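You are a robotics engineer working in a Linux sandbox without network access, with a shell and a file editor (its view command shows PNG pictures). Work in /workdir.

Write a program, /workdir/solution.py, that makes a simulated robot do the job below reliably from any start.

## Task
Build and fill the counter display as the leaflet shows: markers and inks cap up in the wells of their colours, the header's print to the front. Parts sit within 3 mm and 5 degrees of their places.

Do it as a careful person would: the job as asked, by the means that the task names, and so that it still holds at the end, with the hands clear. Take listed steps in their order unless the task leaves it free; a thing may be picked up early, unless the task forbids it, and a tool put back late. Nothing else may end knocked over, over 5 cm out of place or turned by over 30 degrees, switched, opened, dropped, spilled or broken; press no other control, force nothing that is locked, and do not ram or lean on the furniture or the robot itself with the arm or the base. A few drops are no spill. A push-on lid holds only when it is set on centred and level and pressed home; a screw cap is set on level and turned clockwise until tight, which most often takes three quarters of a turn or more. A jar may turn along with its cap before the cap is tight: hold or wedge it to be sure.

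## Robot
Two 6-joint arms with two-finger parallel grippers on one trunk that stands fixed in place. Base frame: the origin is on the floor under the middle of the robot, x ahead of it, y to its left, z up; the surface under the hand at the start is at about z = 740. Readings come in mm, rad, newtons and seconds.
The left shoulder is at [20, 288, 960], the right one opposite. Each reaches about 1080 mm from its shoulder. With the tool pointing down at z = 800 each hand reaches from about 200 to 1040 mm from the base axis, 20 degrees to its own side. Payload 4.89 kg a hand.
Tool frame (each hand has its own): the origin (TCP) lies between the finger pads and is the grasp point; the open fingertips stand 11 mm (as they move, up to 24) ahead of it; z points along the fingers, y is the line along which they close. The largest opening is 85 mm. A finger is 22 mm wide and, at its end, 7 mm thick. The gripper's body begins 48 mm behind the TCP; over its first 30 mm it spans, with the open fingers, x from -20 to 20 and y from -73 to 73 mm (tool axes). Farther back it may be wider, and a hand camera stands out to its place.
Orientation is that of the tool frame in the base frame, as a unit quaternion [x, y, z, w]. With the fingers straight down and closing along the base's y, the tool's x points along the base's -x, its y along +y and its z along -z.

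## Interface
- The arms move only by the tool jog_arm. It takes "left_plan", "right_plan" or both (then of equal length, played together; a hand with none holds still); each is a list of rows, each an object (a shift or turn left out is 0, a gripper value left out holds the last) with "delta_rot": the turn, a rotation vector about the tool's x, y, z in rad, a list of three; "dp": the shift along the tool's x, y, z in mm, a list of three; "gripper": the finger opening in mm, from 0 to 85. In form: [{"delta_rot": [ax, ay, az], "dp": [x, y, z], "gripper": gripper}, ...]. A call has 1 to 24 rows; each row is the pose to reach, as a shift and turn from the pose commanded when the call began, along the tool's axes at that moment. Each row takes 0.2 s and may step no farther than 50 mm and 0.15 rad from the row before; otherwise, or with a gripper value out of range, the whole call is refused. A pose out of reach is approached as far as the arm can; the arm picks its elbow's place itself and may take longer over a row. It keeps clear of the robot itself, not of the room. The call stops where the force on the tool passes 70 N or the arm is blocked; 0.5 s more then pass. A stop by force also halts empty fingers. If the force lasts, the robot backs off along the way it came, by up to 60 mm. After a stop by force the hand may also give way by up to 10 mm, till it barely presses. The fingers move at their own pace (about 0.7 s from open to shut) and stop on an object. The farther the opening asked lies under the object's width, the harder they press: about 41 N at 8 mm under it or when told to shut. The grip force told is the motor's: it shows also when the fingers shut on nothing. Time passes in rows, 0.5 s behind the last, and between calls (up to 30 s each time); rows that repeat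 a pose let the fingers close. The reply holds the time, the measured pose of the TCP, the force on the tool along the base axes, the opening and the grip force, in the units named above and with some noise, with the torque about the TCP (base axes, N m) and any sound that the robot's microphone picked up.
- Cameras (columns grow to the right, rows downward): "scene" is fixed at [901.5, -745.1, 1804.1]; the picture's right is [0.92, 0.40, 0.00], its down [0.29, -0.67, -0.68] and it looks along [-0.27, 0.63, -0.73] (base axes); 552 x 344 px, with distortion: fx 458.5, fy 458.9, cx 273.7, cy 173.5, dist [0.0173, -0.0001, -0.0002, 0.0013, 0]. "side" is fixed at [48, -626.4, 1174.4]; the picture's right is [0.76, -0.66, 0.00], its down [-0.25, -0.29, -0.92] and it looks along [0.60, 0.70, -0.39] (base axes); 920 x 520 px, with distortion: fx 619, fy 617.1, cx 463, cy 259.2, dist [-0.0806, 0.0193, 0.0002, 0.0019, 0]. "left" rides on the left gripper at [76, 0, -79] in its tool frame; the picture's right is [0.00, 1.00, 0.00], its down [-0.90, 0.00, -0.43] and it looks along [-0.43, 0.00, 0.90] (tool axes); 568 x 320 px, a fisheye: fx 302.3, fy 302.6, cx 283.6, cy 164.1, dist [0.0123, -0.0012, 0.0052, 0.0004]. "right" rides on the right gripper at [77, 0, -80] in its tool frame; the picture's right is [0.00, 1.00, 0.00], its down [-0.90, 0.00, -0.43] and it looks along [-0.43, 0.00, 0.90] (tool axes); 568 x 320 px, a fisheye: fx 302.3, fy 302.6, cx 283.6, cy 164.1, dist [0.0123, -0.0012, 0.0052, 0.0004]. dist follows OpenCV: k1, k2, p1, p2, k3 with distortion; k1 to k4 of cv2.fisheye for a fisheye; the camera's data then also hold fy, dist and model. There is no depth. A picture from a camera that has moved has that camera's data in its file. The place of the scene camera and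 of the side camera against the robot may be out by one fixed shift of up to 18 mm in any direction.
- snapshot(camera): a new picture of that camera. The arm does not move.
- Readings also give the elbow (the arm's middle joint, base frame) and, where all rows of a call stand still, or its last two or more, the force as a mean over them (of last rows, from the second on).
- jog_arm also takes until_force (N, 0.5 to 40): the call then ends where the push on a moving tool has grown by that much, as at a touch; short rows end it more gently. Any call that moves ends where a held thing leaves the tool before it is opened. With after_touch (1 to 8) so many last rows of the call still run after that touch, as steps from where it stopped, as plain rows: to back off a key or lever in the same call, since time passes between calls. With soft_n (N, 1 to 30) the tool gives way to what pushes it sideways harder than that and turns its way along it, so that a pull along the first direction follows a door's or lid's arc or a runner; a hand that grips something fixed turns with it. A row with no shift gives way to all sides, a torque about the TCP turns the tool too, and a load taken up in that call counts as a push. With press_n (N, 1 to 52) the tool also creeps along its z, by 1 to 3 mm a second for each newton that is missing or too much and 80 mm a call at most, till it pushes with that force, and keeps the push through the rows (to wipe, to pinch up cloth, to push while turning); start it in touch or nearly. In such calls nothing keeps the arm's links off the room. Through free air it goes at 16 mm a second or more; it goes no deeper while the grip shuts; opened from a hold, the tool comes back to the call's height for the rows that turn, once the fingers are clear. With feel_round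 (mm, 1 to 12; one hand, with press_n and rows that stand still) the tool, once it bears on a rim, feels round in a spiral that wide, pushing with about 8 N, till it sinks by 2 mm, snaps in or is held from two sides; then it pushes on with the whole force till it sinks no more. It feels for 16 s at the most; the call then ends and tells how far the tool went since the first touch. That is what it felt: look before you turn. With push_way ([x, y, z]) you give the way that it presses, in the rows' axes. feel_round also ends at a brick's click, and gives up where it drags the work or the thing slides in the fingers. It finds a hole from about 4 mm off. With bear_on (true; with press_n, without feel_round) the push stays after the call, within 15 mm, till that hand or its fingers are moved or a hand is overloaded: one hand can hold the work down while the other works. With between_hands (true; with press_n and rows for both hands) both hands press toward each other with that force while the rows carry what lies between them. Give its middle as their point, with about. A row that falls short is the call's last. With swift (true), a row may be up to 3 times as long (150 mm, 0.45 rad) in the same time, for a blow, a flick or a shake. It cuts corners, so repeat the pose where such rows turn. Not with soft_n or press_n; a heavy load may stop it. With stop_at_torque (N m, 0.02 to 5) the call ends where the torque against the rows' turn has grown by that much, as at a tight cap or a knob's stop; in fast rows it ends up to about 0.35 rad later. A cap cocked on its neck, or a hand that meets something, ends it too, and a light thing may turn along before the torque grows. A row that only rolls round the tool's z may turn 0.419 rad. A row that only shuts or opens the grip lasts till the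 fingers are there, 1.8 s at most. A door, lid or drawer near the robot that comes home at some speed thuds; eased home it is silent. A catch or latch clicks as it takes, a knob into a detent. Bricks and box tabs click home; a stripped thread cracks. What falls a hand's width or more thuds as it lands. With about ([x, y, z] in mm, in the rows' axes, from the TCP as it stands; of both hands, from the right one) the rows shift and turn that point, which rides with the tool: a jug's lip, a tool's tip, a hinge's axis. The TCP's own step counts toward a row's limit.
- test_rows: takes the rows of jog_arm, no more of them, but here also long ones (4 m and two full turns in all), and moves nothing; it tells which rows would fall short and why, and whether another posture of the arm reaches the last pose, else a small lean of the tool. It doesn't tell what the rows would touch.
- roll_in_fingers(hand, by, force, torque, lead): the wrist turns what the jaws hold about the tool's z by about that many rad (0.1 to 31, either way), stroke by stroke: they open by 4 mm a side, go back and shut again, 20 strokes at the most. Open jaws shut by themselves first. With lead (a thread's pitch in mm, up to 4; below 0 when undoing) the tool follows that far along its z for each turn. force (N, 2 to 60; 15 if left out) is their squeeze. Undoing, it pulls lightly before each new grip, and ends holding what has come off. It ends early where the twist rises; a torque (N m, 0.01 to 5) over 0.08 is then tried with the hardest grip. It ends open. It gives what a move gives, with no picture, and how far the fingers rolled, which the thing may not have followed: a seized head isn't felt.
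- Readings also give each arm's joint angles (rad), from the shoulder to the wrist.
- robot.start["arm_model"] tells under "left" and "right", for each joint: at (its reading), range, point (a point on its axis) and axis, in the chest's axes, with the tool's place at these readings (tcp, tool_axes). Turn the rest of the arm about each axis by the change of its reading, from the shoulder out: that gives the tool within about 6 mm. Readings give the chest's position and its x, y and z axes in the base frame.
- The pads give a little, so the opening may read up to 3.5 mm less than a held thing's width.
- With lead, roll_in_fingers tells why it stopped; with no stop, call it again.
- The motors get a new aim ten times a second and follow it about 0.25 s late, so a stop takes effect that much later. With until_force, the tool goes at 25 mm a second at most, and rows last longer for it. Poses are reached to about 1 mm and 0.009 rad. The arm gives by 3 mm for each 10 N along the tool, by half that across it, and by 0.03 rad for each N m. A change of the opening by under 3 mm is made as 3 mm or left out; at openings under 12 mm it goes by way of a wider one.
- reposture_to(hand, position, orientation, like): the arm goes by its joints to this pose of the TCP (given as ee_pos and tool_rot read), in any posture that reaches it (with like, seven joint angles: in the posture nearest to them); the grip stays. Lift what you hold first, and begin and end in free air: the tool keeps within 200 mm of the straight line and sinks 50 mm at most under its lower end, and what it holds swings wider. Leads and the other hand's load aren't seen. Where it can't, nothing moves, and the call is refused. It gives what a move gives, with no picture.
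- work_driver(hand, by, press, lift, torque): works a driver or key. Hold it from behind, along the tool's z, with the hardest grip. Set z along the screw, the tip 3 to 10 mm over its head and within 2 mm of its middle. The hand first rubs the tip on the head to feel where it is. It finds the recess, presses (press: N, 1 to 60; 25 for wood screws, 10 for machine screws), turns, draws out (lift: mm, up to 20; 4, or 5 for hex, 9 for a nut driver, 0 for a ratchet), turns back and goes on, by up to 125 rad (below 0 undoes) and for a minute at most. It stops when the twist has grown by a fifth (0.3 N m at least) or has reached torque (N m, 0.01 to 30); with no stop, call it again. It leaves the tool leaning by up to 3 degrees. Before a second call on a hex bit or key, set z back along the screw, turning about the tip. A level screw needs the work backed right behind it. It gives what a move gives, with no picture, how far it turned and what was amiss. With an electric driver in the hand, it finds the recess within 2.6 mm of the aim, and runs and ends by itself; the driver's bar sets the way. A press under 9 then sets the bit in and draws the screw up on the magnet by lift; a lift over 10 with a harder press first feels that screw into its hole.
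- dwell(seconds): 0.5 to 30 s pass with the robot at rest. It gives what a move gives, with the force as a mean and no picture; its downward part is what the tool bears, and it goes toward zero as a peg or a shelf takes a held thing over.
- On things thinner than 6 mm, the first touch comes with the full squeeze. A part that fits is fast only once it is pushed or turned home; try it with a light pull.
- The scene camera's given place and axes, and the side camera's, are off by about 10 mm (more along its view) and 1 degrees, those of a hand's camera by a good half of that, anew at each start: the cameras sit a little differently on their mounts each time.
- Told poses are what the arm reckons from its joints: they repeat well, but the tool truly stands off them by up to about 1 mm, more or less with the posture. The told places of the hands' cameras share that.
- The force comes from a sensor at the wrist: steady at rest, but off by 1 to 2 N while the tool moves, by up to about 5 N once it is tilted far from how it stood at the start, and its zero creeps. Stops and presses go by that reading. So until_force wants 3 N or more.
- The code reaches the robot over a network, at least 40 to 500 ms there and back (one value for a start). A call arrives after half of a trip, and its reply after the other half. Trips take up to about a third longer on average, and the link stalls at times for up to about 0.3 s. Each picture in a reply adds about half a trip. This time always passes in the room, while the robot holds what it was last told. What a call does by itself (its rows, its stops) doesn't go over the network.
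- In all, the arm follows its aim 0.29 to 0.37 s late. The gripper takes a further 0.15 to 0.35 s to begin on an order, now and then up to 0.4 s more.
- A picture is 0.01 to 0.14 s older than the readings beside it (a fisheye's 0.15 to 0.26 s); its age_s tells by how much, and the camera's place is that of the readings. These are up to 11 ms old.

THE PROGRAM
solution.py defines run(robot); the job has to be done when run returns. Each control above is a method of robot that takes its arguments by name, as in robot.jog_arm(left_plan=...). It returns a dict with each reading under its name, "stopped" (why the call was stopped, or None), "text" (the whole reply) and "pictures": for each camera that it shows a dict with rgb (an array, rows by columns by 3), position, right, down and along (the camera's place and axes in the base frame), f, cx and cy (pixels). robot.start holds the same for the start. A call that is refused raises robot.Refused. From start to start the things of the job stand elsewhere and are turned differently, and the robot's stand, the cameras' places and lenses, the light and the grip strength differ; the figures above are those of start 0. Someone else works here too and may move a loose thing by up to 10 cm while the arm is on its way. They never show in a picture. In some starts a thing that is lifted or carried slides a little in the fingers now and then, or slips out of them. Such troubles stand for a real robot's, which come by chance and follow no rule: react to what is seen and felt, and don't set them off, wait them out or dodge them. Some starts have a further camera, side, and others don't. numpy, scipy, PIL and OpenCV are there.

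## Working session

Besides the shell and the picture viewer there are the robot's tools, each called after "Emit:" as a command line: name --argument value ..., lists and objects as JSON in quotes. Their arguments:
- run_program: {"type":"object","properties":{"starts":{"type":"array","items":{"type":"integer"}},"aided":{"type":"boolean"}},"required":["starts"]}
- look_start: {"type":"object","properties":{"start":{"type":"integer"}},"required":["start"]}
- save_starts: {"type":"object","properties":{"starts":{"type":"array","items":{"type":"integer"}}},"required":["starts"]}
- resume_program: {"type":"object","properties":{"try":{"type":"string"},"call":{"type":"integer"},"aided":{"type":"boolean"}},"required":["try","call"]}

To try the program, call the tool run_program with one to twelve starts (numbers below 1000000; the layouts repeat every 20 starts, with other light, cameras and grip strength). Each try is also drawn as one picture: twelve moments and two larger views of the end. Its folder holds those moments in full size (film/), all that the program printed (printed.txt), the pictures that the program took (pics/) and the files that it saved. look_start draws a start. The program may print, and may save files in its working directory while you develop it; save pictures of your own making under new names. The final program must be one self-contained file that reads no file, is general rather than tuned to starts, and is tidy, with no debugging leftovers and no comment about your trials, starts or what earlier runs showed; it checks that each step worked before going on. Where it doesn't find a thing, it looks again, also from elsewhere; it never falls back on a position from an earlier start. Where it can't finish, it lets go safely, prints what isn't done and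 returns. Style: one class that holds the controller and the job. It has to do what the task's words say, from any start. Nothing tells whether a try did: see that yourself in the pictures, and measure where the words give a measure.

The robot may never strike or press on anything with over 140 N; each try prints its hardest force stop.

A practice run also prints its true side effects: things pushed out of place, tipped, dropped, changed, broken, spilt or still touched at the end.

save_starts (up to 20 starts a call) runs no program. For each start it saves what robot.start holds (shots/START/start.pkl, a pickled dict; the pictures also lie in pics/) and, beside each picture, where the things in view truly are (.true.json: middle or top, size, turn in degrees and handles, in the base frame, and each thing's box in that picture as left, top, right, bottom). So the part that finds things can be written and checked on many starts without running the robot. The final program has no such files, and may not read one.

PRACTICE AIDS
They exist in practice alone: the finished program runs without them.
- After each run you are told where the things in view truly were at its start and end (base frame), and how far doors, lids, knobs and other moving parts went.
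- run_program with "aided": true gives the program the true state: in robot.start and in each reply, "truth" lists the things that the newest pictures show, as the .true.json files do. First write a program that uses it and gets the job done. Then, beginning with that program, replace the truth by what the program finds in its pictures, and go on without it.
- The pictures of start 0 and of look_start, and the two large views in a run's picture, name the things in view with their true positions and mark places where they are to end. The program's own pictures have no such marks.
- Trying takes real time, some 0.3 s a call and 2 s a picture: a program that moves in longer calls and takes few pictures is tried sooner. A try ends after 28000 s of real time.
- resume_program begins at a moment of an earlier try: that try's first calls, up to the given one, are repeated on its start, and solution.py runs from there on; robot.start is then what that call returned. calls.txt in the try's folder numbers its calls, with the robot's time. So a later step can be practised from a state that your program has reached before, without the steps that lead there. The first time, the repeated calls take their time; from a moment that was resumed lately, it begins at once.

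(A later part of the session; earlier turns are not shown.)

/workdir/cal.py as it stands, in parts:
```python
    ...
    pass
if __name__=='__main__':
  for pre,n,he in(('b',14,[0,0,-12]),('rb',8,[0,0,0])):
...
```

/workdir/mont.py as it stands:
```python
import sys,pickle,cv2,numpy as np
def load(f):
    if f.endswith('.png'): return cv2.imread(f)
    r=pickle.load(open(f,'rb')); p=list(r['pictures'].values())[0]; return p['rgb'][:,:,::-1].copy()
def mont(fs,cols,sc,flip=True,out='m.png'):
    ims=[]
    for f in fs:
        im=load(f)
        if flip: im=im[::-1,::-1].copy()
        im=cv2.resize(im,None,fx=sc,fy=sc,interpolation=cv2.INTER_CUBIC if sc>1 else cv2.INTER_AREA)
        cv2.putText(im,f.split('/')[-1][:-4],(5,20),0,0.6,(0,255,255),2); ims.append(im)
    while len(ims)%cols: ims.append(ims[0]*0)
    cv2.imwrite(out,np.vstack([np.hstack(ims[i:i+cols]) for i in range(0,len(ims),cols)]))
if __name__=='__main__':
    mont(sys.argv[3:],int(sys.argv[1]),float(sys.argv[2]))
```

View /workdir/m.png

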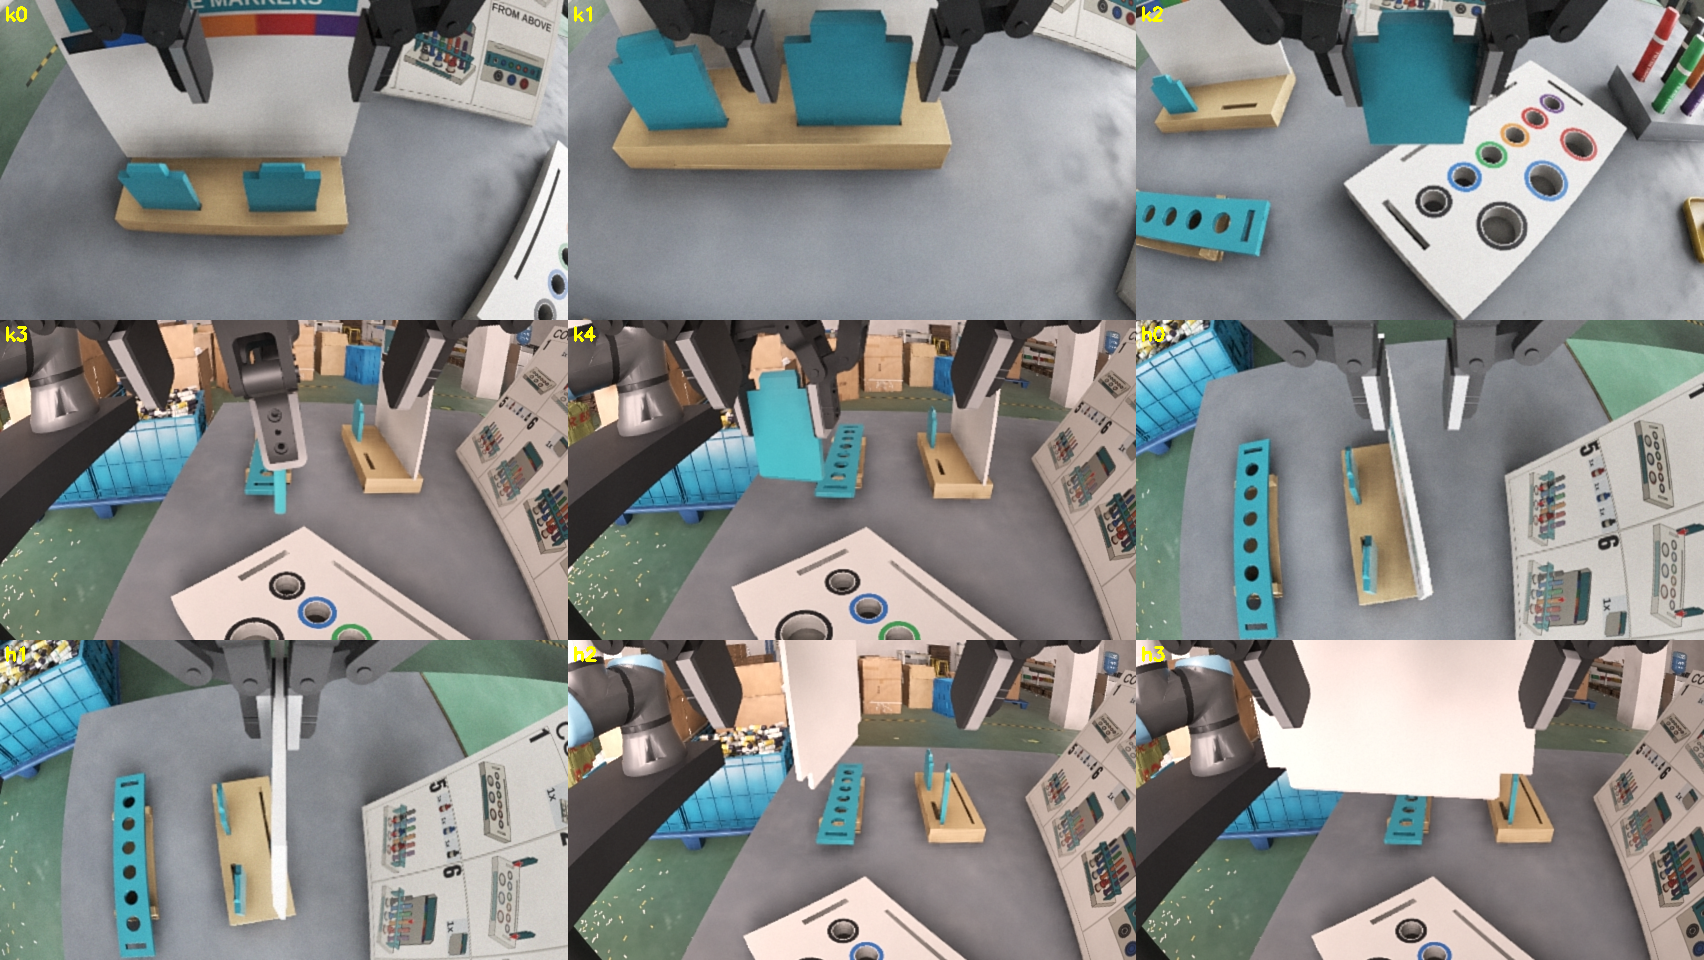

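```bash
cd /workdir; python3 - <<'E'
from mont import *
L=lambda n:load(f'runs/004_start0/{n}.pkl')[::-1,::-1]
z=lambda im,x,y,w,h,s=7:cv2.resize(im[y:y+h,x:x+w],None,fx=s,fy=s,interpolation=cv2.INTER_CUBIC)
cv2.imwrite('m.png',np.hstack([z(L('k3'),260,145,40,60),z(L('k4'),180,115,85,60),z(L('h2'),215,100,45,60),z(L('h3'),335,110,50,60)]))
E
```

```text
(no output)
```

View /workdir/m.png

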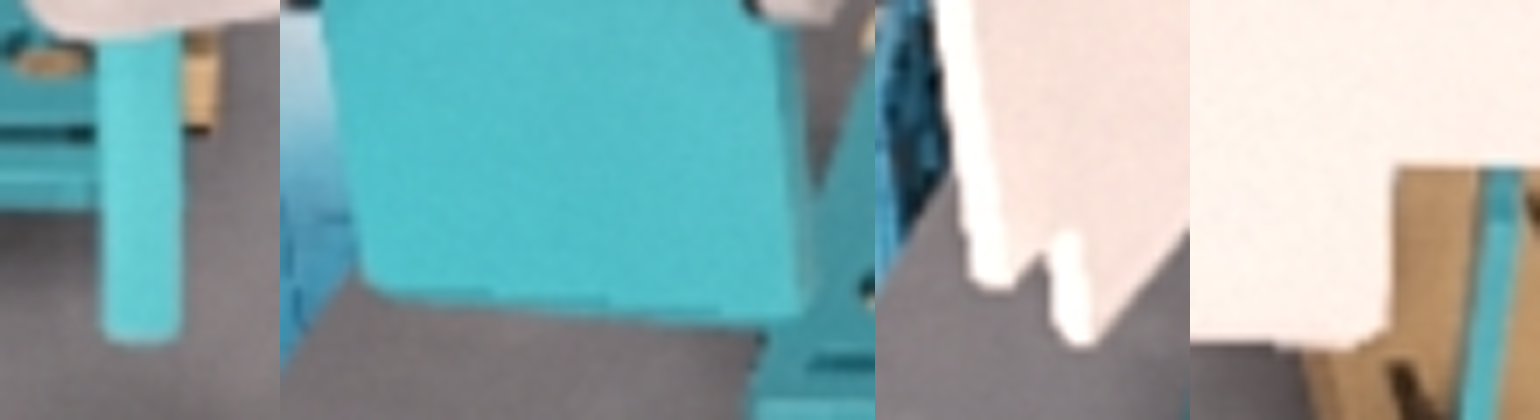

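```bash
cd /workdir; python3 -c "
import cv2, numpy as np
ims=[]
for s in range(20):
    im=cv2.imread(f'shots/{s}/pics/000_{\"left\" if s%2 else \"right\"}.png')[::-1,::-1]; im=cv2.resize(im,(426,240),interpolation=cv2.INTER_AREA)
    cv2.putText(im,str(s),(5,25),0,0.9,(0,255,255),2)
    ims.append(im)
cv2.imwrite('m.png',np.vstack([np.hstack(ims[i*4:i*4+4]) for i in range(5)]))
import pickle
for s in range(20):
    st=pickle.load(open(f'shots/{s}/start.pkl','rb'));p=st['pictures']['left'];q=st['pictures']['right']
    print(s,p['rgb'].shape,p['f'],p['cx'],p['cy'],p['model'],(p['position']-st['left_ee_pos']).round(1),p['along'],(q['position']-st['right_ee_pos']).round(1),q['model'],st['left_opening'])
"
```

```text
0 (320, 568, 3) 302.3 283.6 164.1 fisheye [-76.3   0.4  78.4] [ 4.301e-01 -3.000e-04 -9.027e-01] [-76.    0.2  80.1] fisheye 85.1
1 (320, 568, 3) 302.3 283.6 164.1 fisheye [-76.5  -0.2  79.9] [ 0.4299 -0.0014 -0.9028] [-77.7  -0.2  79.8] fisheye 85.1
2 (320, 568, 3) 302.3 283.6 164.1 fisheye [-76.2  -0.4  79.6] [ 4.286e-01  1.000e-04 -9.035e-01] [-77.2  -0.8  79.6] fisheye 85.3
3 (320, 568, 3) 302.3 283.6 164.1 fisheye [-77.   -0.6  79.5] [ 4.291e-01  9.000e-04 -9.033e-01] [-78.    0.2  79.8] fisheye 85.2
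4 (320, 568, 3) 302.3 283.6 164.1 fisheye [-77.4  -1.1  79.7] [ 0.428   0.0025 -0.9037] [-77.7   0.9  79.7] fisheye 85.3
5 (320, 568, 3) 302.3 283.6 164.1 fisheye [-77.   -1.2  79.4] [ 4.294e-01  7.000e-04 -9.031e-01] [-78.    0.5  79.8] fisheye 85.2
6 (320, 568, 3) 302.3 283.6 164.1 fisheye [-77.2   0.8  79.7] [ 0.429  -0.0016 -0.9033] [-75.8   0.3  79.6] fisheye 85.1
7 (320, 568, 3) 302.3 283.6 164.1 fisheye [-77.2   0.4  79.5] [ 4.294e-01 -2.000e-04 -9.031e-01] [-75.9   0.3  80.2] fisheye 85.2
8 (320, 568, 3) 302.3 283.6 164.1 fisheye [-77.9   0.3  79.6] [ 4.293e-01  1.000e-04 -9.032e-01] [-76.4   1.2  79.7] fisheye 85.1
9 (320, 568, 3) 302.3 283.6 164.1 fisheye [-77.1  -0.8  79.8] [ 4.295e-01  6.000e-04 -9.030e-01] [-77.7   0.2  79.7] fisheye 85.2
10 (320, 568, 3) 302.3 283.6 164.1 fisheye [-76.4  -0.3  79.7] [ 0.4299  0.0014 -0.9029] [-77.5  -1.1  79.8] fisheye 85.2
11 (320, 568, 3) 302.3 283.6 164.1 fisheye [-77.5   0.9  79.6] [ 0.4294  0.0019 -0.9031] [-75.9   0.4  80. ] fisheye 85.3
12 (320, 568, 3) 302.3 283.6 164.1 fisheye [-77.6  -0.5  79.6] [ 0.4305 -0.0027 -0.9026] [-77.6   0.7  79.9] fisheye 85.3
13 (320, 568, 3) 302.3 283.6 164.1 fisheye [-77.6  -0.5  79.5] [ 0.4307 -0.0012 -0.9025] [-77.4   1.3  79.9] fisheye 85.1
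14 (320, 568, 3) 302.3 283.6 164.1 fisheye [-77.7   0.1  79.5] [ 0.4302  0.001  -0.9027] [-76.8   0.7  80. ] fisheye 85.2
15 (320, 568, 3) 302.3 283.6 164.1 fisheye [-76.3  -0.8  79.5] [ 4.296e-01  6.000e-04 -9.029e-01] [-77.7  -0.8  79.7] fisheye 85.1
16 (320, 568, 3) 302.3 283.6 164.1 fisheye [-76.6  -0.5  79.8] [ 4.296e-01 -1.000e-04 -9.030e-01] [-77.5  -0.2  80. ] fisheye 85.3
17 (320, 568, 3) 302.3 283.6 164.1 fisheye [-78.1  -0.4  79.6] [ 0.4298  0.0018 -0.9029] [-77.2   1.1  79.8] fisheye 85.2
18 (320, 568, 3) 302.3 283.6 164.1 fisheye [-77.6  -0.6  79.2] [ 0.4316  0.0022 -0.9021] [-78.    0.9  79.5] fisheye 85.2
19 (320, 568, 3) 302.3 283.6 164.1 fisheye [-76.9  -0.9  79.6] [ 0.4306 -0.0013 -0.9025] [-77.9   0.2  79.8] fisheye 85.3
```

View /workdir/m.png

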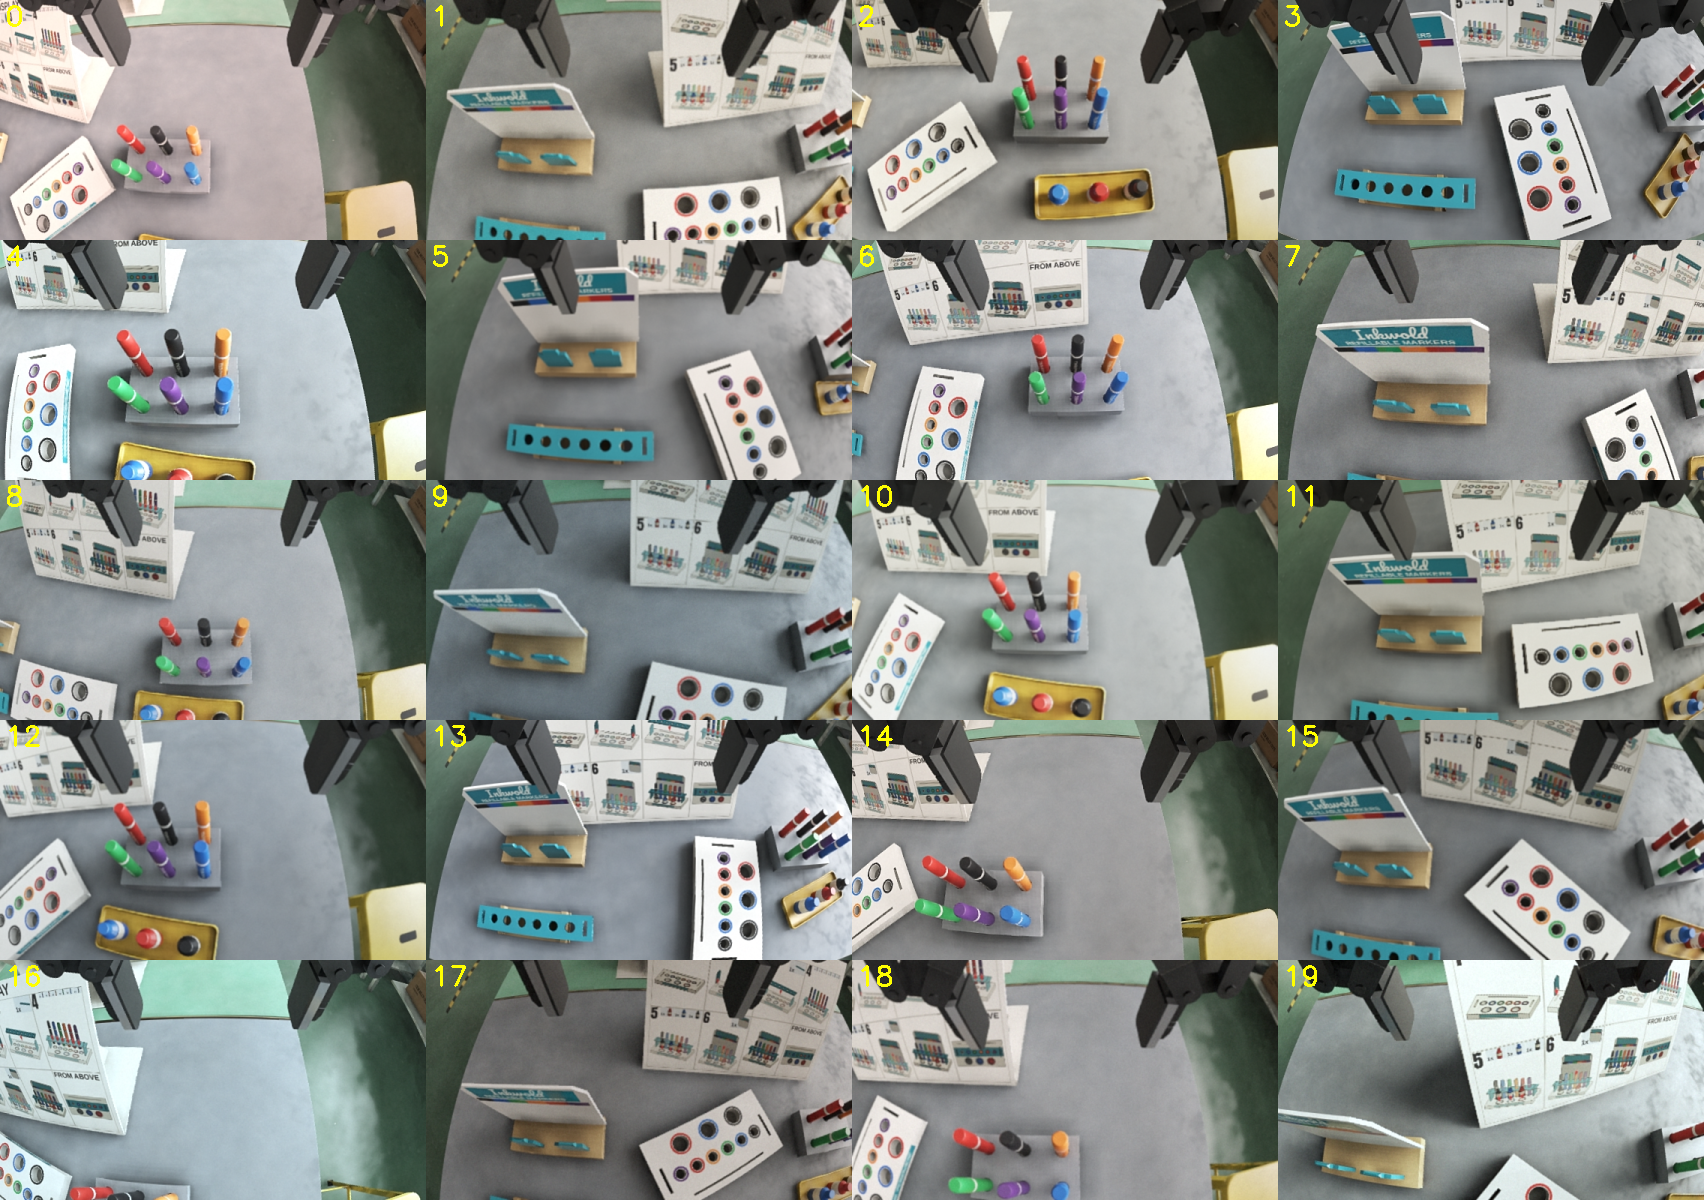

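```bash
cd /workdir; df -h . | tail -1; cat > aided1.py <<'E'
import numpy as np, pickle
from scipy.spatial.transform import Rotation as Rot
def tool(yaw,pitch=0,roll=0):
    return Rot.from_euler('ZYX',[yaw,pitch,roll],degrees=True).as_matrix()@np.diag([-1.,1,-1])
def rz(a): return Rot.from_euler('z',a,degrees=True).as_matrix()
COL=['black','blue','green','orange','red','purple']
class C:
    def __init__(s,robot):
        s.r=robot; s.st=robot.start; s.T={}; s.log=[]; s.held=None; s.tag=''
        s.p={h:np.array(s.st[h+'_ee_pos']) for h in('left','right')}
        s.e={h:np.zeros(3) for h in s.p}
        s.note(s.st)
    def note(s,r):
        for t in r.get('truth',[]):
            n=t['name']
            if 'cheek' in n:
                ks=[k for k in('cheek0','cheek1') if k in s.T]
                d=[np.linalg.norm(np.array(t['centre'])-s.T[k]['centre']) for k in ks]
                if s.held and 'cheek' in s.held:
                    o='cheek1' if s.held=='cheek0' else 'cheek0'
                    n=o if np.linalg.norm(np.array(t['centre'])-s.T[o]['centre'])<15 else s.held
                elif len(ks)<2 and (not d or min(d)>30): n=f'cheek{len(ks)}'
                else: n=ks[int(np.argmin(d))]
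            if n in s.T and n!=s.held:
                d=np.array(t['centre'])-s.T[n]['centre']
                if np.linalg.norm(d)>4: print('  MOVED',s.tag,r.get('time_s'),n,d,t['yaw']-s.T[n]['yaw'],'tilt',t['tilt'])
            s.T[n]=t
            if n==s.held and 'left_ee_pos' in r and s.track:
                h=s.hand;R=Rot.from_quat(r[h+'_tool_rot']).as_matrix()
                q=R.T@(np.array(t['centre'])-r[h+'_ee_pos']); q=np.append(q,t['tilt'])
                if s.q is not None and np.abs(q-s.q).max()>1.9: print('  SLIP',s.tag,r['time_s'],n,s.q.round(1),q.round(1),r[h+'_opening'],t['centre'],t['yaw'],r['stopped'])
                s.q=q
    def move(s,h,p=None,e=None,g=None,step=45,**kw):
        p=s.p[h] if p is None else np.array(p,float); e=s.e[h] if e is None else np.array(e,float)
        p0,e0=s.p[h].copy(),s.e[h].copy()
        n=int(max(np.linalg.norm(p-p0)/step,np.abs(e-e0).sum()/8))+1
        for a in range(0,n,20):
            R0=tool(*s.e[h]); rows=[]
            for i in range(a,min(n,a+20)):
                t=(i+1)/n; q=p0+t*(p-p0); f=e0+t*(e-e0)
                rows.append(dict(dp=list(R0.T@(q-s.p[h])),delta_rot=list(Rot.from_matrix(R0.T@tool(*f)).as_rotvec())))
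            rows.append(dict(rows[-1]))
            if g is not None:
                for r in rows: r['gripper']=g
            s.st=r=s.r.jog_arm(**{h+'_plan':rows},**kw); s.note(r)
            m=np.array(r[h+'_ee_pos'])
            if r['stopped']:
                if 'as was asked' not in r['stopped']: print('  STOP',s.tag,r['stopped'])
                d=q-s.p[h]; s.p[h]=s.p[h]+d*((m-s.p[h])@d)/(d@d+1e-9); s.e[h]=f
                return r
            s.p[h]=q; s.e[h]=f
            if np.linalg.norm(m-q)>4: print('  SHORT',s.tag,q.round(),f,m,r[h+'_joint angles']); s.p[h]=m
        return r
    def head(s,h,p,yaw,period):
        sg=1 if h=='left' else -1
        d=np.array(p[:2])-[60,420*sg]; az=np.degrees(np.arctan2(d[1],d[0])+sg*np.arcsin(134/np.linalg.norm(d)))
        c=[yaw+period*k for k in range(-4,5)]
        y=min(c,key=lambda y:abs(y-az*(.5 if period<360 else 1)))
        return float(np.clip(y,az-168,az+168))
    def snap(s,h,tag):
        r=s.r.snapshot(camera=h); s.note(r)
        if s.save:
            import cv2
            p=dict(r['pictures'][h]); p['rgb']=cv2.imencode('.png',p['rgb'])[1]
            s.log.append(dict(tag=s.tag+':'+tag,hand=h,pic=p,truth=dict(s.T),st={k:v for k,v in s.st.items() if k not in('text','pictures','truth','arm_model')}))
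    def view(s,h,target,dist,yaw,pitch,tag):
        R=tool(yaw,pitch); p=np.array(target)-R@(np.array([76,0,-79])+dist*np.array([-.43,0,.903]))
        s.move(h,p,[yaw,pitch,0]); s.snap(h,tag)
    def travel(s,h,p,e,z,g=None):
        z=max(z,p[2])
        if s.p[h][2]<z: s.move(h,[*s.p[h][:2],z])
        s.move(h,[*p[:2],z],e,g)
        s.move(h,p,e)
    def base(s):
        b=s.T['white display base']; return np.array(b['centre'])+[0,0,12],b['yaw']
    def park(s,h): s.travel(h,[380,430 if h=='left' else -430,1080],[0,0,0],1080)
    def job(s,h,name,dz,pitch,gyaw,per,op,w,loc,pyaw,pper,foot,zseat,hover,carry):
        s.tag=name
        for k in range(3):
            t=s.T[name]; c=np.array(t['centre']); G=c+[0,0,dz]
            y=s.head(h,G,t['yaw']+gyaw,per)
            s.travel(h,G+[0,0,70],[y,pitch,0],980,op); s.snap(h,'pre')
            if np.linalg.norm(c-s.T[name]['centre'])<1.5: break
        s.move(h,G+[0,0,25]); s.move(h,G,step=8,until_force=8); s.snap(h,'at')
        if np.linalg.norm(c-s.T[name]['centre'])>2.5: s.move(h,G+[0,0,70]); return s.job(h,name,dz,pitch,gyaw,per,op,w,loc,pyaw,pper,foot,zseat,hover,carry)
        s.held=name; s.hand=h; s.q=None; s.track=True
        s.move(h,g=max(0,w-9)); s.st=r=s.r.dwell(seconds=.8); s.note(r); o0=r[h+'_opening']
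        s.move(h,G+[0,0,35],step=12); s.snap(h,'lift')
        for k in range(3):
            B,by=s.base(); P=B+rz(by)@[*loc,0]; y=s.head(h,P,by+pyaw,pper); P[2]=hover+foot
            s.travel(h,P,[y,pitch,0],carry+foot if k==0 else 0); s.snap(h,'hover')
            if np.linalg.norm(B-s.base()[0])<1.5: break
        if s.st[h+'_opening']<o0-3:
            print('  LOST',name,s.T[name]); s.snap('scene','lost'); s.held=None; s.move(h,g=op); return False
        off=np.array(s.T[name]['centre'])-s.st[h+'_ee_pos']; off[2]=0
        if np.abs(off).max()>1.5: P-=off
        P[2]=zseat+foot-1.5; tries=[]
        for dx,dy in [(0,0),(1.5,0),(-1.5,0),(0,1.5),(0,-1.5),(1.5,1.5),(-1.5,-1.5),(1.5,-1.5),(-1.5,1.5)]:
            Q=P+rz(by)@[dx,dy,0]
            s.move(h,[*Q[:2],hover+foot-5]); r=s.move(h,Q,step=5,until_force=12)
            z=r[h+'_ee_pos'][2]-foot-zseat; tries.append((round(z,1),[round(a) for a in r[h+'_contact_force']]))
            if z<2.5: break
            s.snap(h,'miss');s.move(h,[*Q[:2],hover+foot-5])
        s.track=False
        s.move(h,g=op); s.st=s.r.dwell(seconds=.8); s.move(h,s.p[h]+[0,0,50],step=15); s.snap(h,'after'); s.held=None
        B,by=s.base(); t=s.T[name]
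        print(name,o0,tries,(rz(by).T@(np.array(t['centre'])-B)).round(),t['yaw']-by,t['tilt'])
        return z<2.5
def run(robot):
    c=C(robot); c.save=SAVE
    try: main(c)
    finally:
        if c.save: pickle.dump(c.log,open('log.pkl','wb'))
def main(c):
    for h,o,sg in(('right','left',-1),('left','right',1)):
        c.tag='survey'; c.park(o)
        c.view(h,[480,0,740],440,0,18,'over'); B,by=c.base()
        if SAVE:
            for y,p,d in[(0,15,340),(-70*sg,-5,350),(-130*sg,15,330),(-30*sg,-15,400),(60*sg,20,330)]: c.view(h,B,d,y,p,'cal')
        for t,y,p,d in[([540,300*sg,780],0,-5,440),([520,300*sg,780],-40*sg,15,400)]: c.view(h,t,d,y,p,'side')
    ok=True
    ok=ok and c.job('left','cheek0',17,-10,90,360,64,50,(-114,10),0,180,56,744,774,900)
    ok=ok and c.job('left','cheek1',17,-10,90,360,64,50,(114,10),0,180,56,744,774,900)
    ok=ok and c.job('left','teal marker bridge',9,0,0,180,64,48,(0,10),0,180,12,810,832,900)
    if not ok: return
    c.park('left')
    for i,k in enumerate(COL): ok&=c.job('right',k+' refill marker',51,0,90,360,34,19,(-85+34*i,10),0,180,118,744,826,900)
    for i,k in enumerate(['black','blue','red']): ok&=c.job('right',k+' ink refill',30,-10,90,360,34,18,(-60+60*i,-40),90,360,63,744,774,900)
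    c.park('right')
    ok&=c.job('left','printed header board',85,0,0,180,25,4,(0,56),0,180,185,744,774,900)
    c.park('left')
    c.view('right',c.base()[0],420,45,-15,'end')
    c.park('right')
SAVE=True
E
cp aided1.py solution.py
```

```text
/dev/vda        252G  1.5G   80G   2% /
```

Emit:
run_program --starts '[0]' --aided true

```text
start 0: the program ran to its end; ended at 126 s after 92 calls; force stops 0; side effects: none; picture: runs/005_start0/film.png
truly, at the start (base frame, mm): white display base middle [553.0, 16.0, 752.0], turned -49.0 degrees; teal side cheek middle [620.0, 395.0, 783.0], turned -90.0 degrees; teal side cheek middle [620.0, 305.0, 783.0], turned -90.0 degrees; printed header board middle [668.0, 350.0, 844.0], turned -90.0 degrees; teal marker bridge middle [480.0, 355.0, 759.0], turned -90.0 degrees; black refill marker middle [663.0, -240.0, 811.0], turned -90.0 degrees; blue refill marker middle [608.0, -295.0, 811.0], turned -90.0 degrees; green refill marker middle [608.0, -185.0, 811.0], turned -90.0 degrees; orange refill marker middle [663.0, -295.0, 811.0], turned -90.0 degrees; red refill marker middle [663.0, -185.0, 811.0], turned -90.0 degrees; purple refill marker middle [608.0, -240.0, 811.0], turned -90.0 degrees; black ink refill middle [445.0, -343.0, 777.0], turned -97.0 degrees; blue ink refill middle [460.0, -224.0, 777.0], turned -97.0 degrees; red ink refill middle [452.0, -284.0, 777.0], turned -97.0 degrees; leaflet middle [863.0, 157.0, 873.0], turned -101.0 degrees; ink bottle tray middle [452.0, -284.0, 746.0], turned -97.0 degrees
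truly, at the end (base frame, mm): white display base middle [552.0, 16.0, 752.0], turned -49.0 degrees; teal side cheek middle [473.0, 99.0, 790.0], turned -139.0 degrees; teal side cheek middle [620.0, 305.0, 783.0], turned -90.0 degrees; printed header board middle [668.0, 350.0, 844.0], turned -90.0 degrees; teal marker bridge middle [480.0, 355.0, 759.0], turned -90.0 degrees; black refill marker middle [663.0, -240.0, 811.0], turned -90.0 degrees; blue refill marker middle [608.0, -295.0, 811.0], turned -90.0 degrees; green refill marker middle [608.0, -185.0, 811.0], turned -90.0 degrees; orange refill marker middle [663.0, -295.0, 811.0], turned -90.0 degrees; red refill marker middle [663.0, -185.0, 811.0], turned -90.0 degrees; purple refill marker middle [608.0, -240.0, 811.0], turned -90.0 degrees; black ink refill middle [445.0, -343.0, 777.0], turned -97.0 degrees; blue ink refill middle [460.0, -224.0, 777.0], turned -97.0 degrees; red ink refill middle [452.0, -284.0, 777.0], turned -97.0 degrees; leaflet middle [863.0, 157.0, 873.0], turned -101.0 degrees; ink bottle tray middle [452.0, -284.0, 746.0], turned -97.0 degrees
  SLIP cheek0 79.3 cheek0 [ 3.4 -0.9 17.1  0. ] [ 4.1 -0.9 21.1  0. ] 49.9 [620.0, 394.0, 935.0] -90.0 None
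cheek0 49.9 [(6.8, [0, 0, 1]), (24.5, [-1, 0, 1]), (6.5, [0, -1, 2]), (22.7, [-1, 0, 1]), (24.4, [0, 0, 2]), (24.5, [0, 0, 1]), (6.4, [0, -1, 2]), (24.3, [0, 0, 2]), (24.3, [-1, 0, 1])] [-114.   -5.   26.] -90.0 41
```

```bash
cd /workdir; cat > lm.py <<'E'
import sys,pickle,cv2,numpy as np
def lm(f,sel,cols=3,sc=1.,out='m.png'):
    L=pickle.load(open(f,'rb')); ims=[]
    for i in sel:
        e=L[i]; im=cv2.imdecode(e['pic']['rgb'],1)[:,:,::-1]
        if e['hand'] in('left','right'): im=im[::-1,::-1]
        im=cv2.resize(im,(int(568*sc),int(320*sc)),interpolation=cv2.INTER_CUBIC if sc>1 else cv2.INTER_AREA)
        cv2.putText(im,f"{i} {e['tag']}",(5,im.shape[0]-8),0,0.5,(0,255,255),1); ims.append(im)
    while len(ims)%cols: ims.append(ims[0]*0)
    cv2.imwrite(out,np.vstack([np.hstack(ims[i:i+cols]) for i in range(0,len(ims),cols)]))
if __name__=='__main__':
    f=sys.argv[1]
    if len(sys.argv)==2: print([(i,e['tag']) for i,e in enumerate(pickle.load(open(f,'rb')))])
    else: lm(f,[int(a) for a in sys.argv[4:]],int(sys.argv[2]),float(sys.argv[3]))
E
python3 lm.py runs/005_start0/log.pkl; python3 lm.py runs/005_start0/log.pkl 3 .9 17 18 19 20 21 30; tail -32 runs/005_start0/calls.txt | tr '\n' ';'
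```

```text
[(0, 'survey:over'), (1, 'survey:cal'), (2, 'survey:cal'), (3, 'survey:cal'), (4, 'survey:cal'), (5, 'survey:cal'), (6, 'survey:side'), (7, 'survey:side'), (8, 'survey:over'), (9, 'survey:cal'), (10, 'survey:cal'), (11, 'survey:cal'), (12, 'survey:cal'), (13, 'survey:cal'), (14, 'survey:side'), (15, 'survey:side'), (16, 'cheek0:pre'), (17, 'cheek0:at'), (18, 'cheek0:lift'), (19, 'cheek0:hover'), (20, 'cheek0:miss'), (21, 'cheek0:miss'), (22, 'cheek0:miss'), (23, 'cheek0:miss'), (24, 'cheek0:miss'), (25, 'cheek0:miss'), (26, 'cheek0:miss'), (27, 'cheek0:miss'), (28, 'cheek0:miss'), (29, 'cheek0:after')]
61 93.5 s jog_arm;62 95.6 s jog_arm;63 95.7 s snapshot;64 97.0 s jog_arm;65 98.1 s jog_arm;66 99.4 s jog_arm;67 99.5 s snapshot;68 100.8 s jog_arm;69 102.0 s jog_arm;70 103.2 s jog_arm;71 103.3 s snapshot;72 104.6 s jog_arm;73 105.8 s jog_arm;74 107.0 s jog_arm;75 107.1 s snapshot;76 108.4 s jog_arm;77 109.6 s jog_arm;78 111.6 s jog_arm;79 111.8 s snapshot;80 113.0 s jog_arm;81 114.2 s jog_arm;82 115.5 s jog_arm;83 115.6 s snapshot;84 116.8 s jog_arm;85 118.0 s jog_arm;86 119.3 s jog_arm;87 119.4 s snapshot;88 120.6 s jog_arm;89 122.2 s jog_arm;90 123.6 s dwell;91 125.4 s jog_arm;92 125.5 s snapshot;Traceback (most recent call last):
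  File "/workdir/lm.py", line 14, in <module>
    else: lm(f,[int(a) for a in sys.argv[4:]],int(sys.argv[2]),float(sys.argv[3]))
          ~~^^^^^^^^^^^^^^^^^^^^^^^^^^^^^^^^^^^^^^^^^^^^^^^^^^^^^^^^^^^^^^^^^^^^^^
  File "/workdir/lm.py", line 5, in lm
    e=L[i]; im=cv2.imdecode(e['pic']['rgb'],1)[:,:,::-1]
      ~^^^
IndexError: list index out of range
```

View /workdir/m.png

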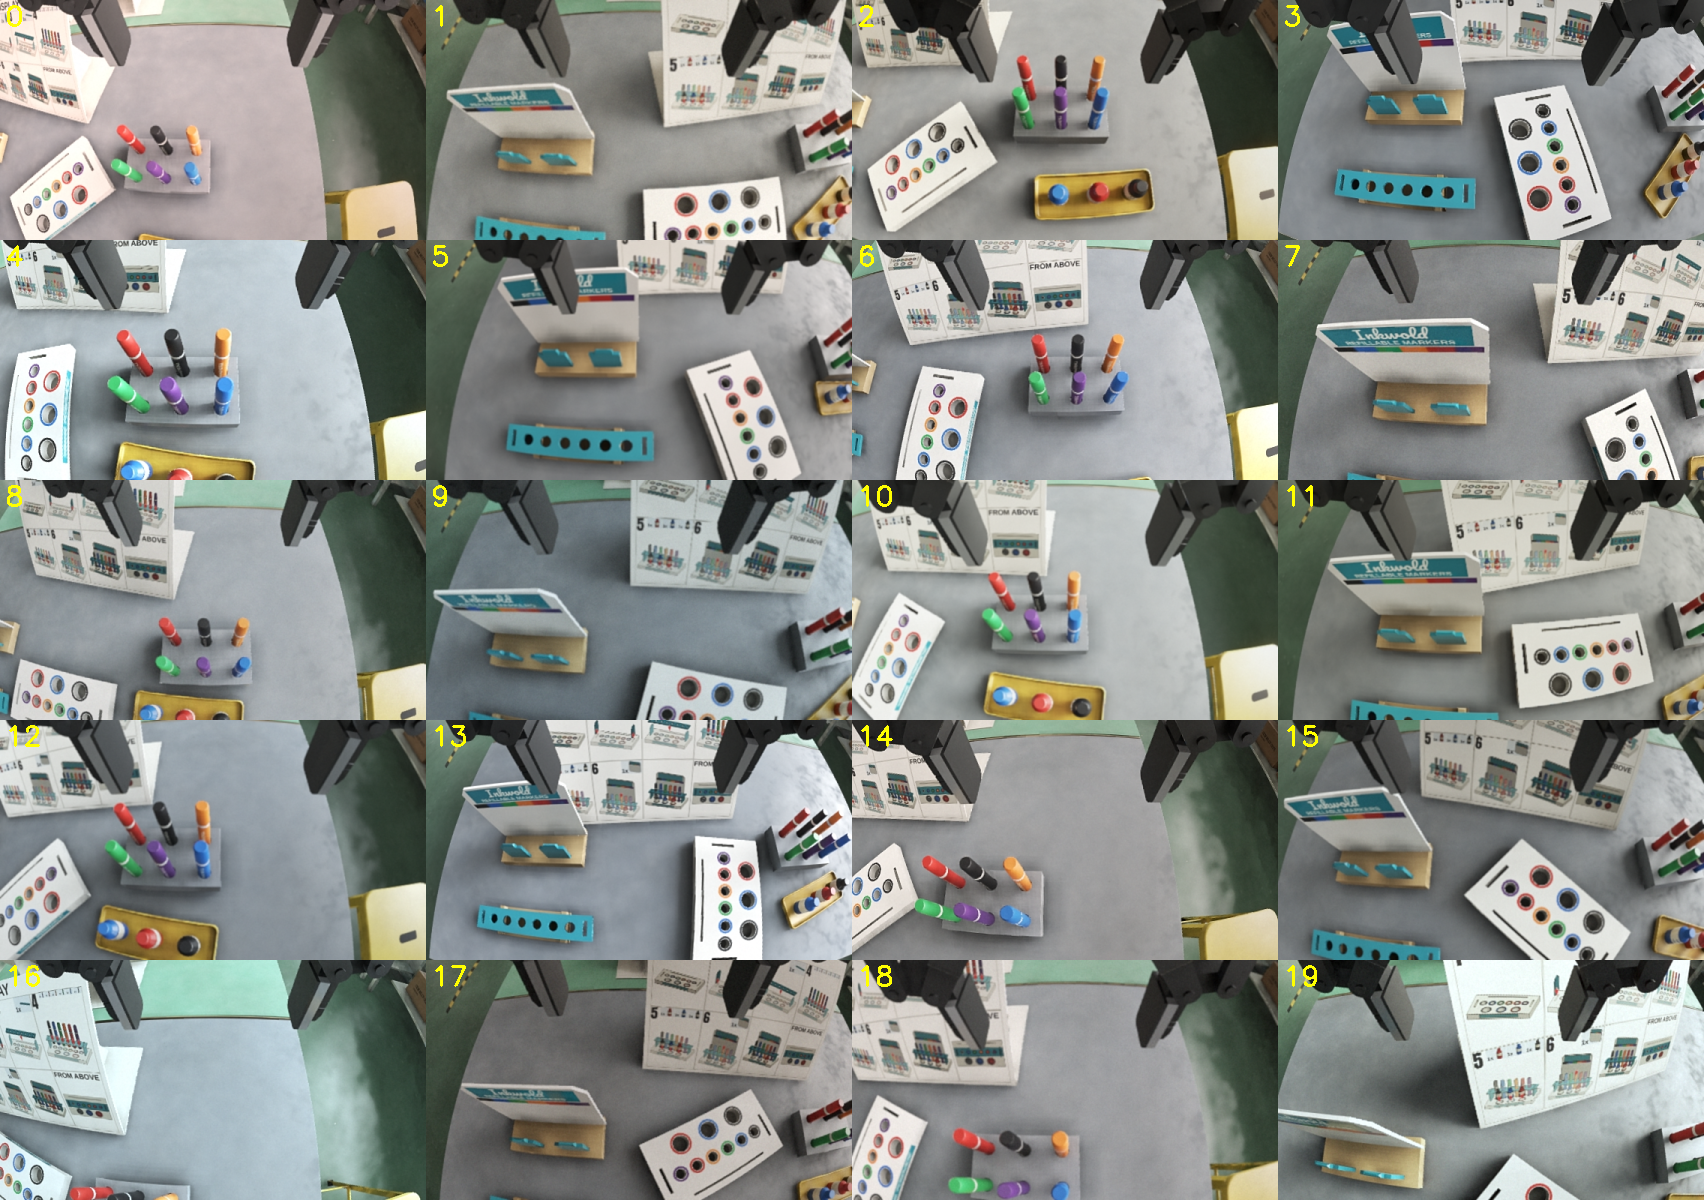

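```bash
cd /workdir; python3 - <<'E'
s=open('aided1.py').read()
s=s.replace("""        off=np.array(s.T[name]['centre'])-s.st[h+'_ee_pos']; off[2]=0
""","""        off=np.array(s.T[name]['centre'])-s.st[h+'_ee_pos']; foot-=off[2]+dz; off[2]=0
""")
s=s.replace("if z<2.5: break","if z<4: break").replace("return z<2.5","return z<4")
open('aided1.py','w').write(s)
E
cp aided1.py solution.py
```

```text
(no output)
```

Emit:
run_program --starts '[0]' --aided true

```text
start 0: the program ran to its end; ended at 504 s after 346 calls; force stops 0; side effects: none; picture: runs/006_start0/film.png
truly, at the start (base frame, mm): white display base middle [553.0, 16.0, 752.0], turned -49.0 degrees; teal side cheek middle [620.0, 395.0, 783.0], turned -90.0 degrees; teal side cheek middle [620.0, 305.0, 783.0], turned -90.0 degrees; printed header board middle [668.0, 350.0, 844.0], turned -90.0 degrees; teal marker bridge middle [480.0, 355.0, 759.0], turned -90.0 degrees; black refill marker middle [663.0, -240.0, 811.0], turned -90.0 degrees; blue refill marker middle [608.0, -295.0, 811.0], turned -90.0 degrees; green refill marker middle [608.0, -185.0, 811.0], turned -90.0 degrees; orange refill marker middle [663.0, -295.0, 811.0], turned -90.0 degrees; red refill marker middle [663.0, -185.0, 811.0], turned -90.0 degrees; purple refill marker middle [608.0, -240.0, 811.0], turned -90.0 degrees; black ink refill middle [445.0, -343.0, 777.0], turned -97.0 degrees; blue ink refill middle [460.0, -224.0, 777.0], turned -97.0 degrees; red ink refill middle [452.0, -284.0, 777.0], turned -97.0 degrees; leaflet middle [863.0, 157.0, 873.0], turned -101.0 degrees; ink bottle tray middle [452.0, -284.0, 746.0], turned -97.0 degrees
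truly, at the end (base frame, mm): white display base middle [553.0, 16.0, 752.0], turned -49.0 degrees; teal side cheek middle [486.0, 109.0, 785.0], turned -139.0 degrees; teal side cheek middle [635.0, -64.0, 785.0], turned -139.0 degrees; printed header board middle [598.0, 55.0, 846.0], turned 131.0 degrees; teal marker bridge middle [561.0, 22.0, 815.0], turned 131.0 degrees; black refill marker middle [505.0, 87.0, 813.0], turned -139.0 degrees; blue refill marker middle [527.0, 62.0, 813.0], turned -139.0 degrees; green refill marker middle [551.0, 35.0, 813.0], turned -139.0 degrees; orange refill marker middle [572.0, 10.0, 813.0], turned -139.0 degrees; red refill marker middle [593.0, -15.0, 813.0], turned -139.0 degrees; purple refill marker middle [616.0, -42.0, 813.0], turned -139.0 degrees; black ink refill middle [484.0, 36.0, 779.0], turned -42.0 degrees; blue ink refill middle [523.0, -10.0, 779.0], turned -49.0 degrees; red ink refill middle [562.0, -55.0, 779.0], turned -48.0 degrees; ink bottle tray middle [452.0, -284.0, 746.0], turned -97.0 degrees
4.   9.  21.] -90.0 0
teal marker bridge 47.7 [(np.float64(1.8), [-1, 0, 8])] [ 1. 10. 51.] 180.0 0
  SHORT black refill marker [505.  87. 860.] [-49.   0.   0.] [504.7  86.6 864. ] [0.651, 0.574, 0.0, 1.564, 2.136, 1.571, 1.506]
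black refill marker 18.9 [(np.float64(2.7), [0, 0, 9])] [-85.  10.  50.] -90.0 0
  SHORT blue refill marker [ 608. -295.  980.] [0. 0. 0.] [ 607.5 -295.6  975.6] [-0.017, 0.206, 0.0, 1.782, 1.986, 1.571, -0.019]
  SHORT blue refill marker [527.  61. 860.] [-49.   0.   0.] [527.8  61.7 864.5] [0.599, 0.567, 0.0, 1.574, 2.142, 1.571, 1.452]
blue refill marker 18.9 [(np.float64(2.6), [0, -1, 8])] [-53.  11.  50.] -90.0 0
  SHORT green refill marker [549.  35. 944.] [-49.   0.   0.] [549.2  35.1 939.9] [0.548, 0.476, 0.0, 1.501, 1.976, 1.574, 1.403]
green refill marker 18.2 [(np.float64(2.4), [-1, 0, 9])] [-16.  10.  50.] -90.0 0
orange refill marker 18.9 [(np.float64(2.1), [0, 0, 8])] [16. 10. 50.] -90.0 0
red refill marker 18.9 [(np.float64(2.3), [-1, 0, 9])] [50. 10. 49.] -90.0 0
  SHORT purple refill marker [616. -43. 860.] [-49.   0.   0.] [616.6 -42.7 864.4] [0.394, 0.567, 0.0, 1.576, 2.147, 1.567, 1.246]
  SHORT purple refill marker [617. -43. 914.] [-49.   0.   0.] [615.8 -43.2 910.5] [0.394, 0.511, 0.0, 1.532, 2.047, 1.567, 1.246]
purple refill marker 18.9 [(np.float64(2.7), [0, 0, 9])] [86.  9. 50.] -90.0 1
black ink refill 30.1 [(np.float64(2.9), [0, 0, 1])] [-60. -39.  15.] 7.0 0
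  SHORT blue ink refill [523. -10. 804.] [ 41. -10.   0.] [523.  -10.  808.4] [0.49, 0.517, 0.0, 1.929, 2.618, 1.531, -0.218]
  SHORT blue ink refill [523. -10. 858.] [ 41. -10.   0.] [522.6 -10.5 854.2] [0.489, 0.431, 0.0, 1.902, 2.506, 1.529, -0.218]
blue ink refill 30.1 [(np.float64(2.8), [-2, -1, 10])] [ -0. -40.  15.] 0.0 0
  SHORT red ink refill [561. -54. 804.] [ 41. -10.   0.] [561.2 -55.  808.6] [0.389, 0.517, 0.0, 1.923, 2.611, 1.513, -0.319]
  SHORT red ink refill [561. -55. 859.] [ 41. -10.   0.] [561.4 -54.1 854.5] [0.391, 0.435, 0.0, 1.895, 2.501, 1.515, -0.318]
red ink refill 30.1 [(np.float64(18.4), [-3, -2, 0]), (np.float64(18.7), [-2, 0, 1]), (np.float64(2.8), [-2, -4, 10])] [ 59. -40.  15.] 1.0 0
  SLIP printed header board 463.0 printed header board [ 1.  -0.5 84.6  0. ] [-0.2 -0.3 89.4  0. ] 3.8 [596.0, 53.0, 994.0] 131.0 None
printed header board 3.8 [(np.float64(19.7), [1, 1, 0]), (np.float64(19.3), [1, 0, 1]), (np.float64(19.8), [1, 0, 1]), (np.float64(19.7), [1, 0, 1]), (np.float64(1.6), [-1, 3, 8])] [ 0. 60. 82.] 180.0 2
```

```bash
cd /workdir; head -12 runs/006_start0/printed.txt | sed 's/np.float64//g'; python3 lm.py runs/006_start0/log.pkl | tr -d "'" | sed 's/ refill//g' | cut -c250-; python3 -c "
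import cv2; print(cv2.imread('runs/006_start0/film.png').shape)"
```

```text
cheek0 49.9 [((1.8), [-2, 2, 9])] [-114.   10.   21.] -90.0 0
  SLIP cheek1 112.9 cheek1 [ 2.8 -0.2 16.7  0. ] [ 3.4 -0.3 19.   0. ] 49.9 [636.0, -64.0, 811.0] -139.0 None
cheek1 49.9 [((2.2), [-3, 1, 10])] [114.   9.  21.] -90.0 0
teal marker bridge 47.7 [((1.8), [-1, 0, 8])] [ 1. 10. 51.] 180.0 0
  SHORT black refill marker [505.  87. 860.] [-49.   0.   0.] [504.7  86.6 864. ] [0.651, 0.574, 0.0, 1.564, 2.136, 1.571, 1.506]
black refill marker 18.9 [((2.7), [0, 0, 9])] [-85.  10.  50.] -90.0 0
  SHORT blue refill marker [ 608. -295.  980.] [0. 0. 0.] [ 607.5 -295.6  975.6] [-0.017, 0.206, 0.0, 1.782, 1.986, 1.571, -0.019]
  SHORT blue refill marker [527.  61. 860.] [-49.   0.   0.] [527.8  61.7 864.5] [0.599, 0.567, 0.0, 1.574, 2.142, 1.571, 1.452]
blue refill marker 18.9 [((2.6), [0, -1, 8])] [-53.  11.  50.] -90.0 0
  SHORT green refill marker [549.  35. 944.] [-49.   0.   0.] [549.2  35.1 939.9] [0.548, 0.476, 0.0, 1.501, 1.976, 1.574, 1.403]
green refill marker 18.2 [((2.4), [-1, 0, 9])] [-16.  10.  50.] -90.0 0
orange refill marker 18.9 [((2.1), [0, 0, 8])] [16. 10. 50.] -90.0 0
4, survey:side), (15, survey:side), (16, cheek0:pre), (17, cheek0:at), (18, cheek0:lift), (19, cheek0:hover), (20, cheek0:after), (21, cheek1:pre), (22, cheek1:at), (23, cheek1:lift), (24, cheek1:hover), (25, cheek1:after), (26, teal marker bridge:pre), (27, teal marker bridge:at), (28, teal marker bridge:lift), (29, teal marker bridge:hover), (30, teal marker bridge:after), (31, black marker:pre), (32, black marker:at), (33, black marker:lift), (34, black marker:hover), (35, black marker:after), (36, blue marker:pre), (37, blue marker:at), (38, blue marker:lift), (39, blue marker:hover), (40, blue marker:after),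 (41, green marker:pre), (42, green marker:at), (43, green marker:lift), (44, green marker:hover), (45, green marker:after), (46, orange marker:pre), (47, orange marker:at), (48, orange marker:lift), (49, orange marker:hover), (50, orange marker:after), (51, red marker:pre), (52, red marker:at), (53, red marker:lift), (54, red marker:hover), (55, red marker:after), (56, purple marker:pre), (57, purple marker:at), (58, purple marker:lift), (59, purple marker:hover), (60, purple marker:after), (61, black ink:pre), (62, black ink:at), (63, black ink:lift), (64, black ink:hover), (65, black ink:after), (66, blue ink:pre), (67, blue ink:at), (68, blue ink:lift), (69, blue ink:hover), (70, blue ink:after), (71, red ink:pre), (72, red ink:at), (73, red ink:lift), (74, red ink:hover), (75, red ink:miss), (76, red ink:miss), (77, red ink:after), (78, printed header board:pre), (79, printed header board:at), (80, printed header board:lift), (81, printed header board:hover), (82, printed header board:miss), (83, printed header board:miss), (84, printed header board:miss), (85, printed header board:miss), (86, printed header board:after), (87, printed header board:end)]
(1000, 1280, 3)
```

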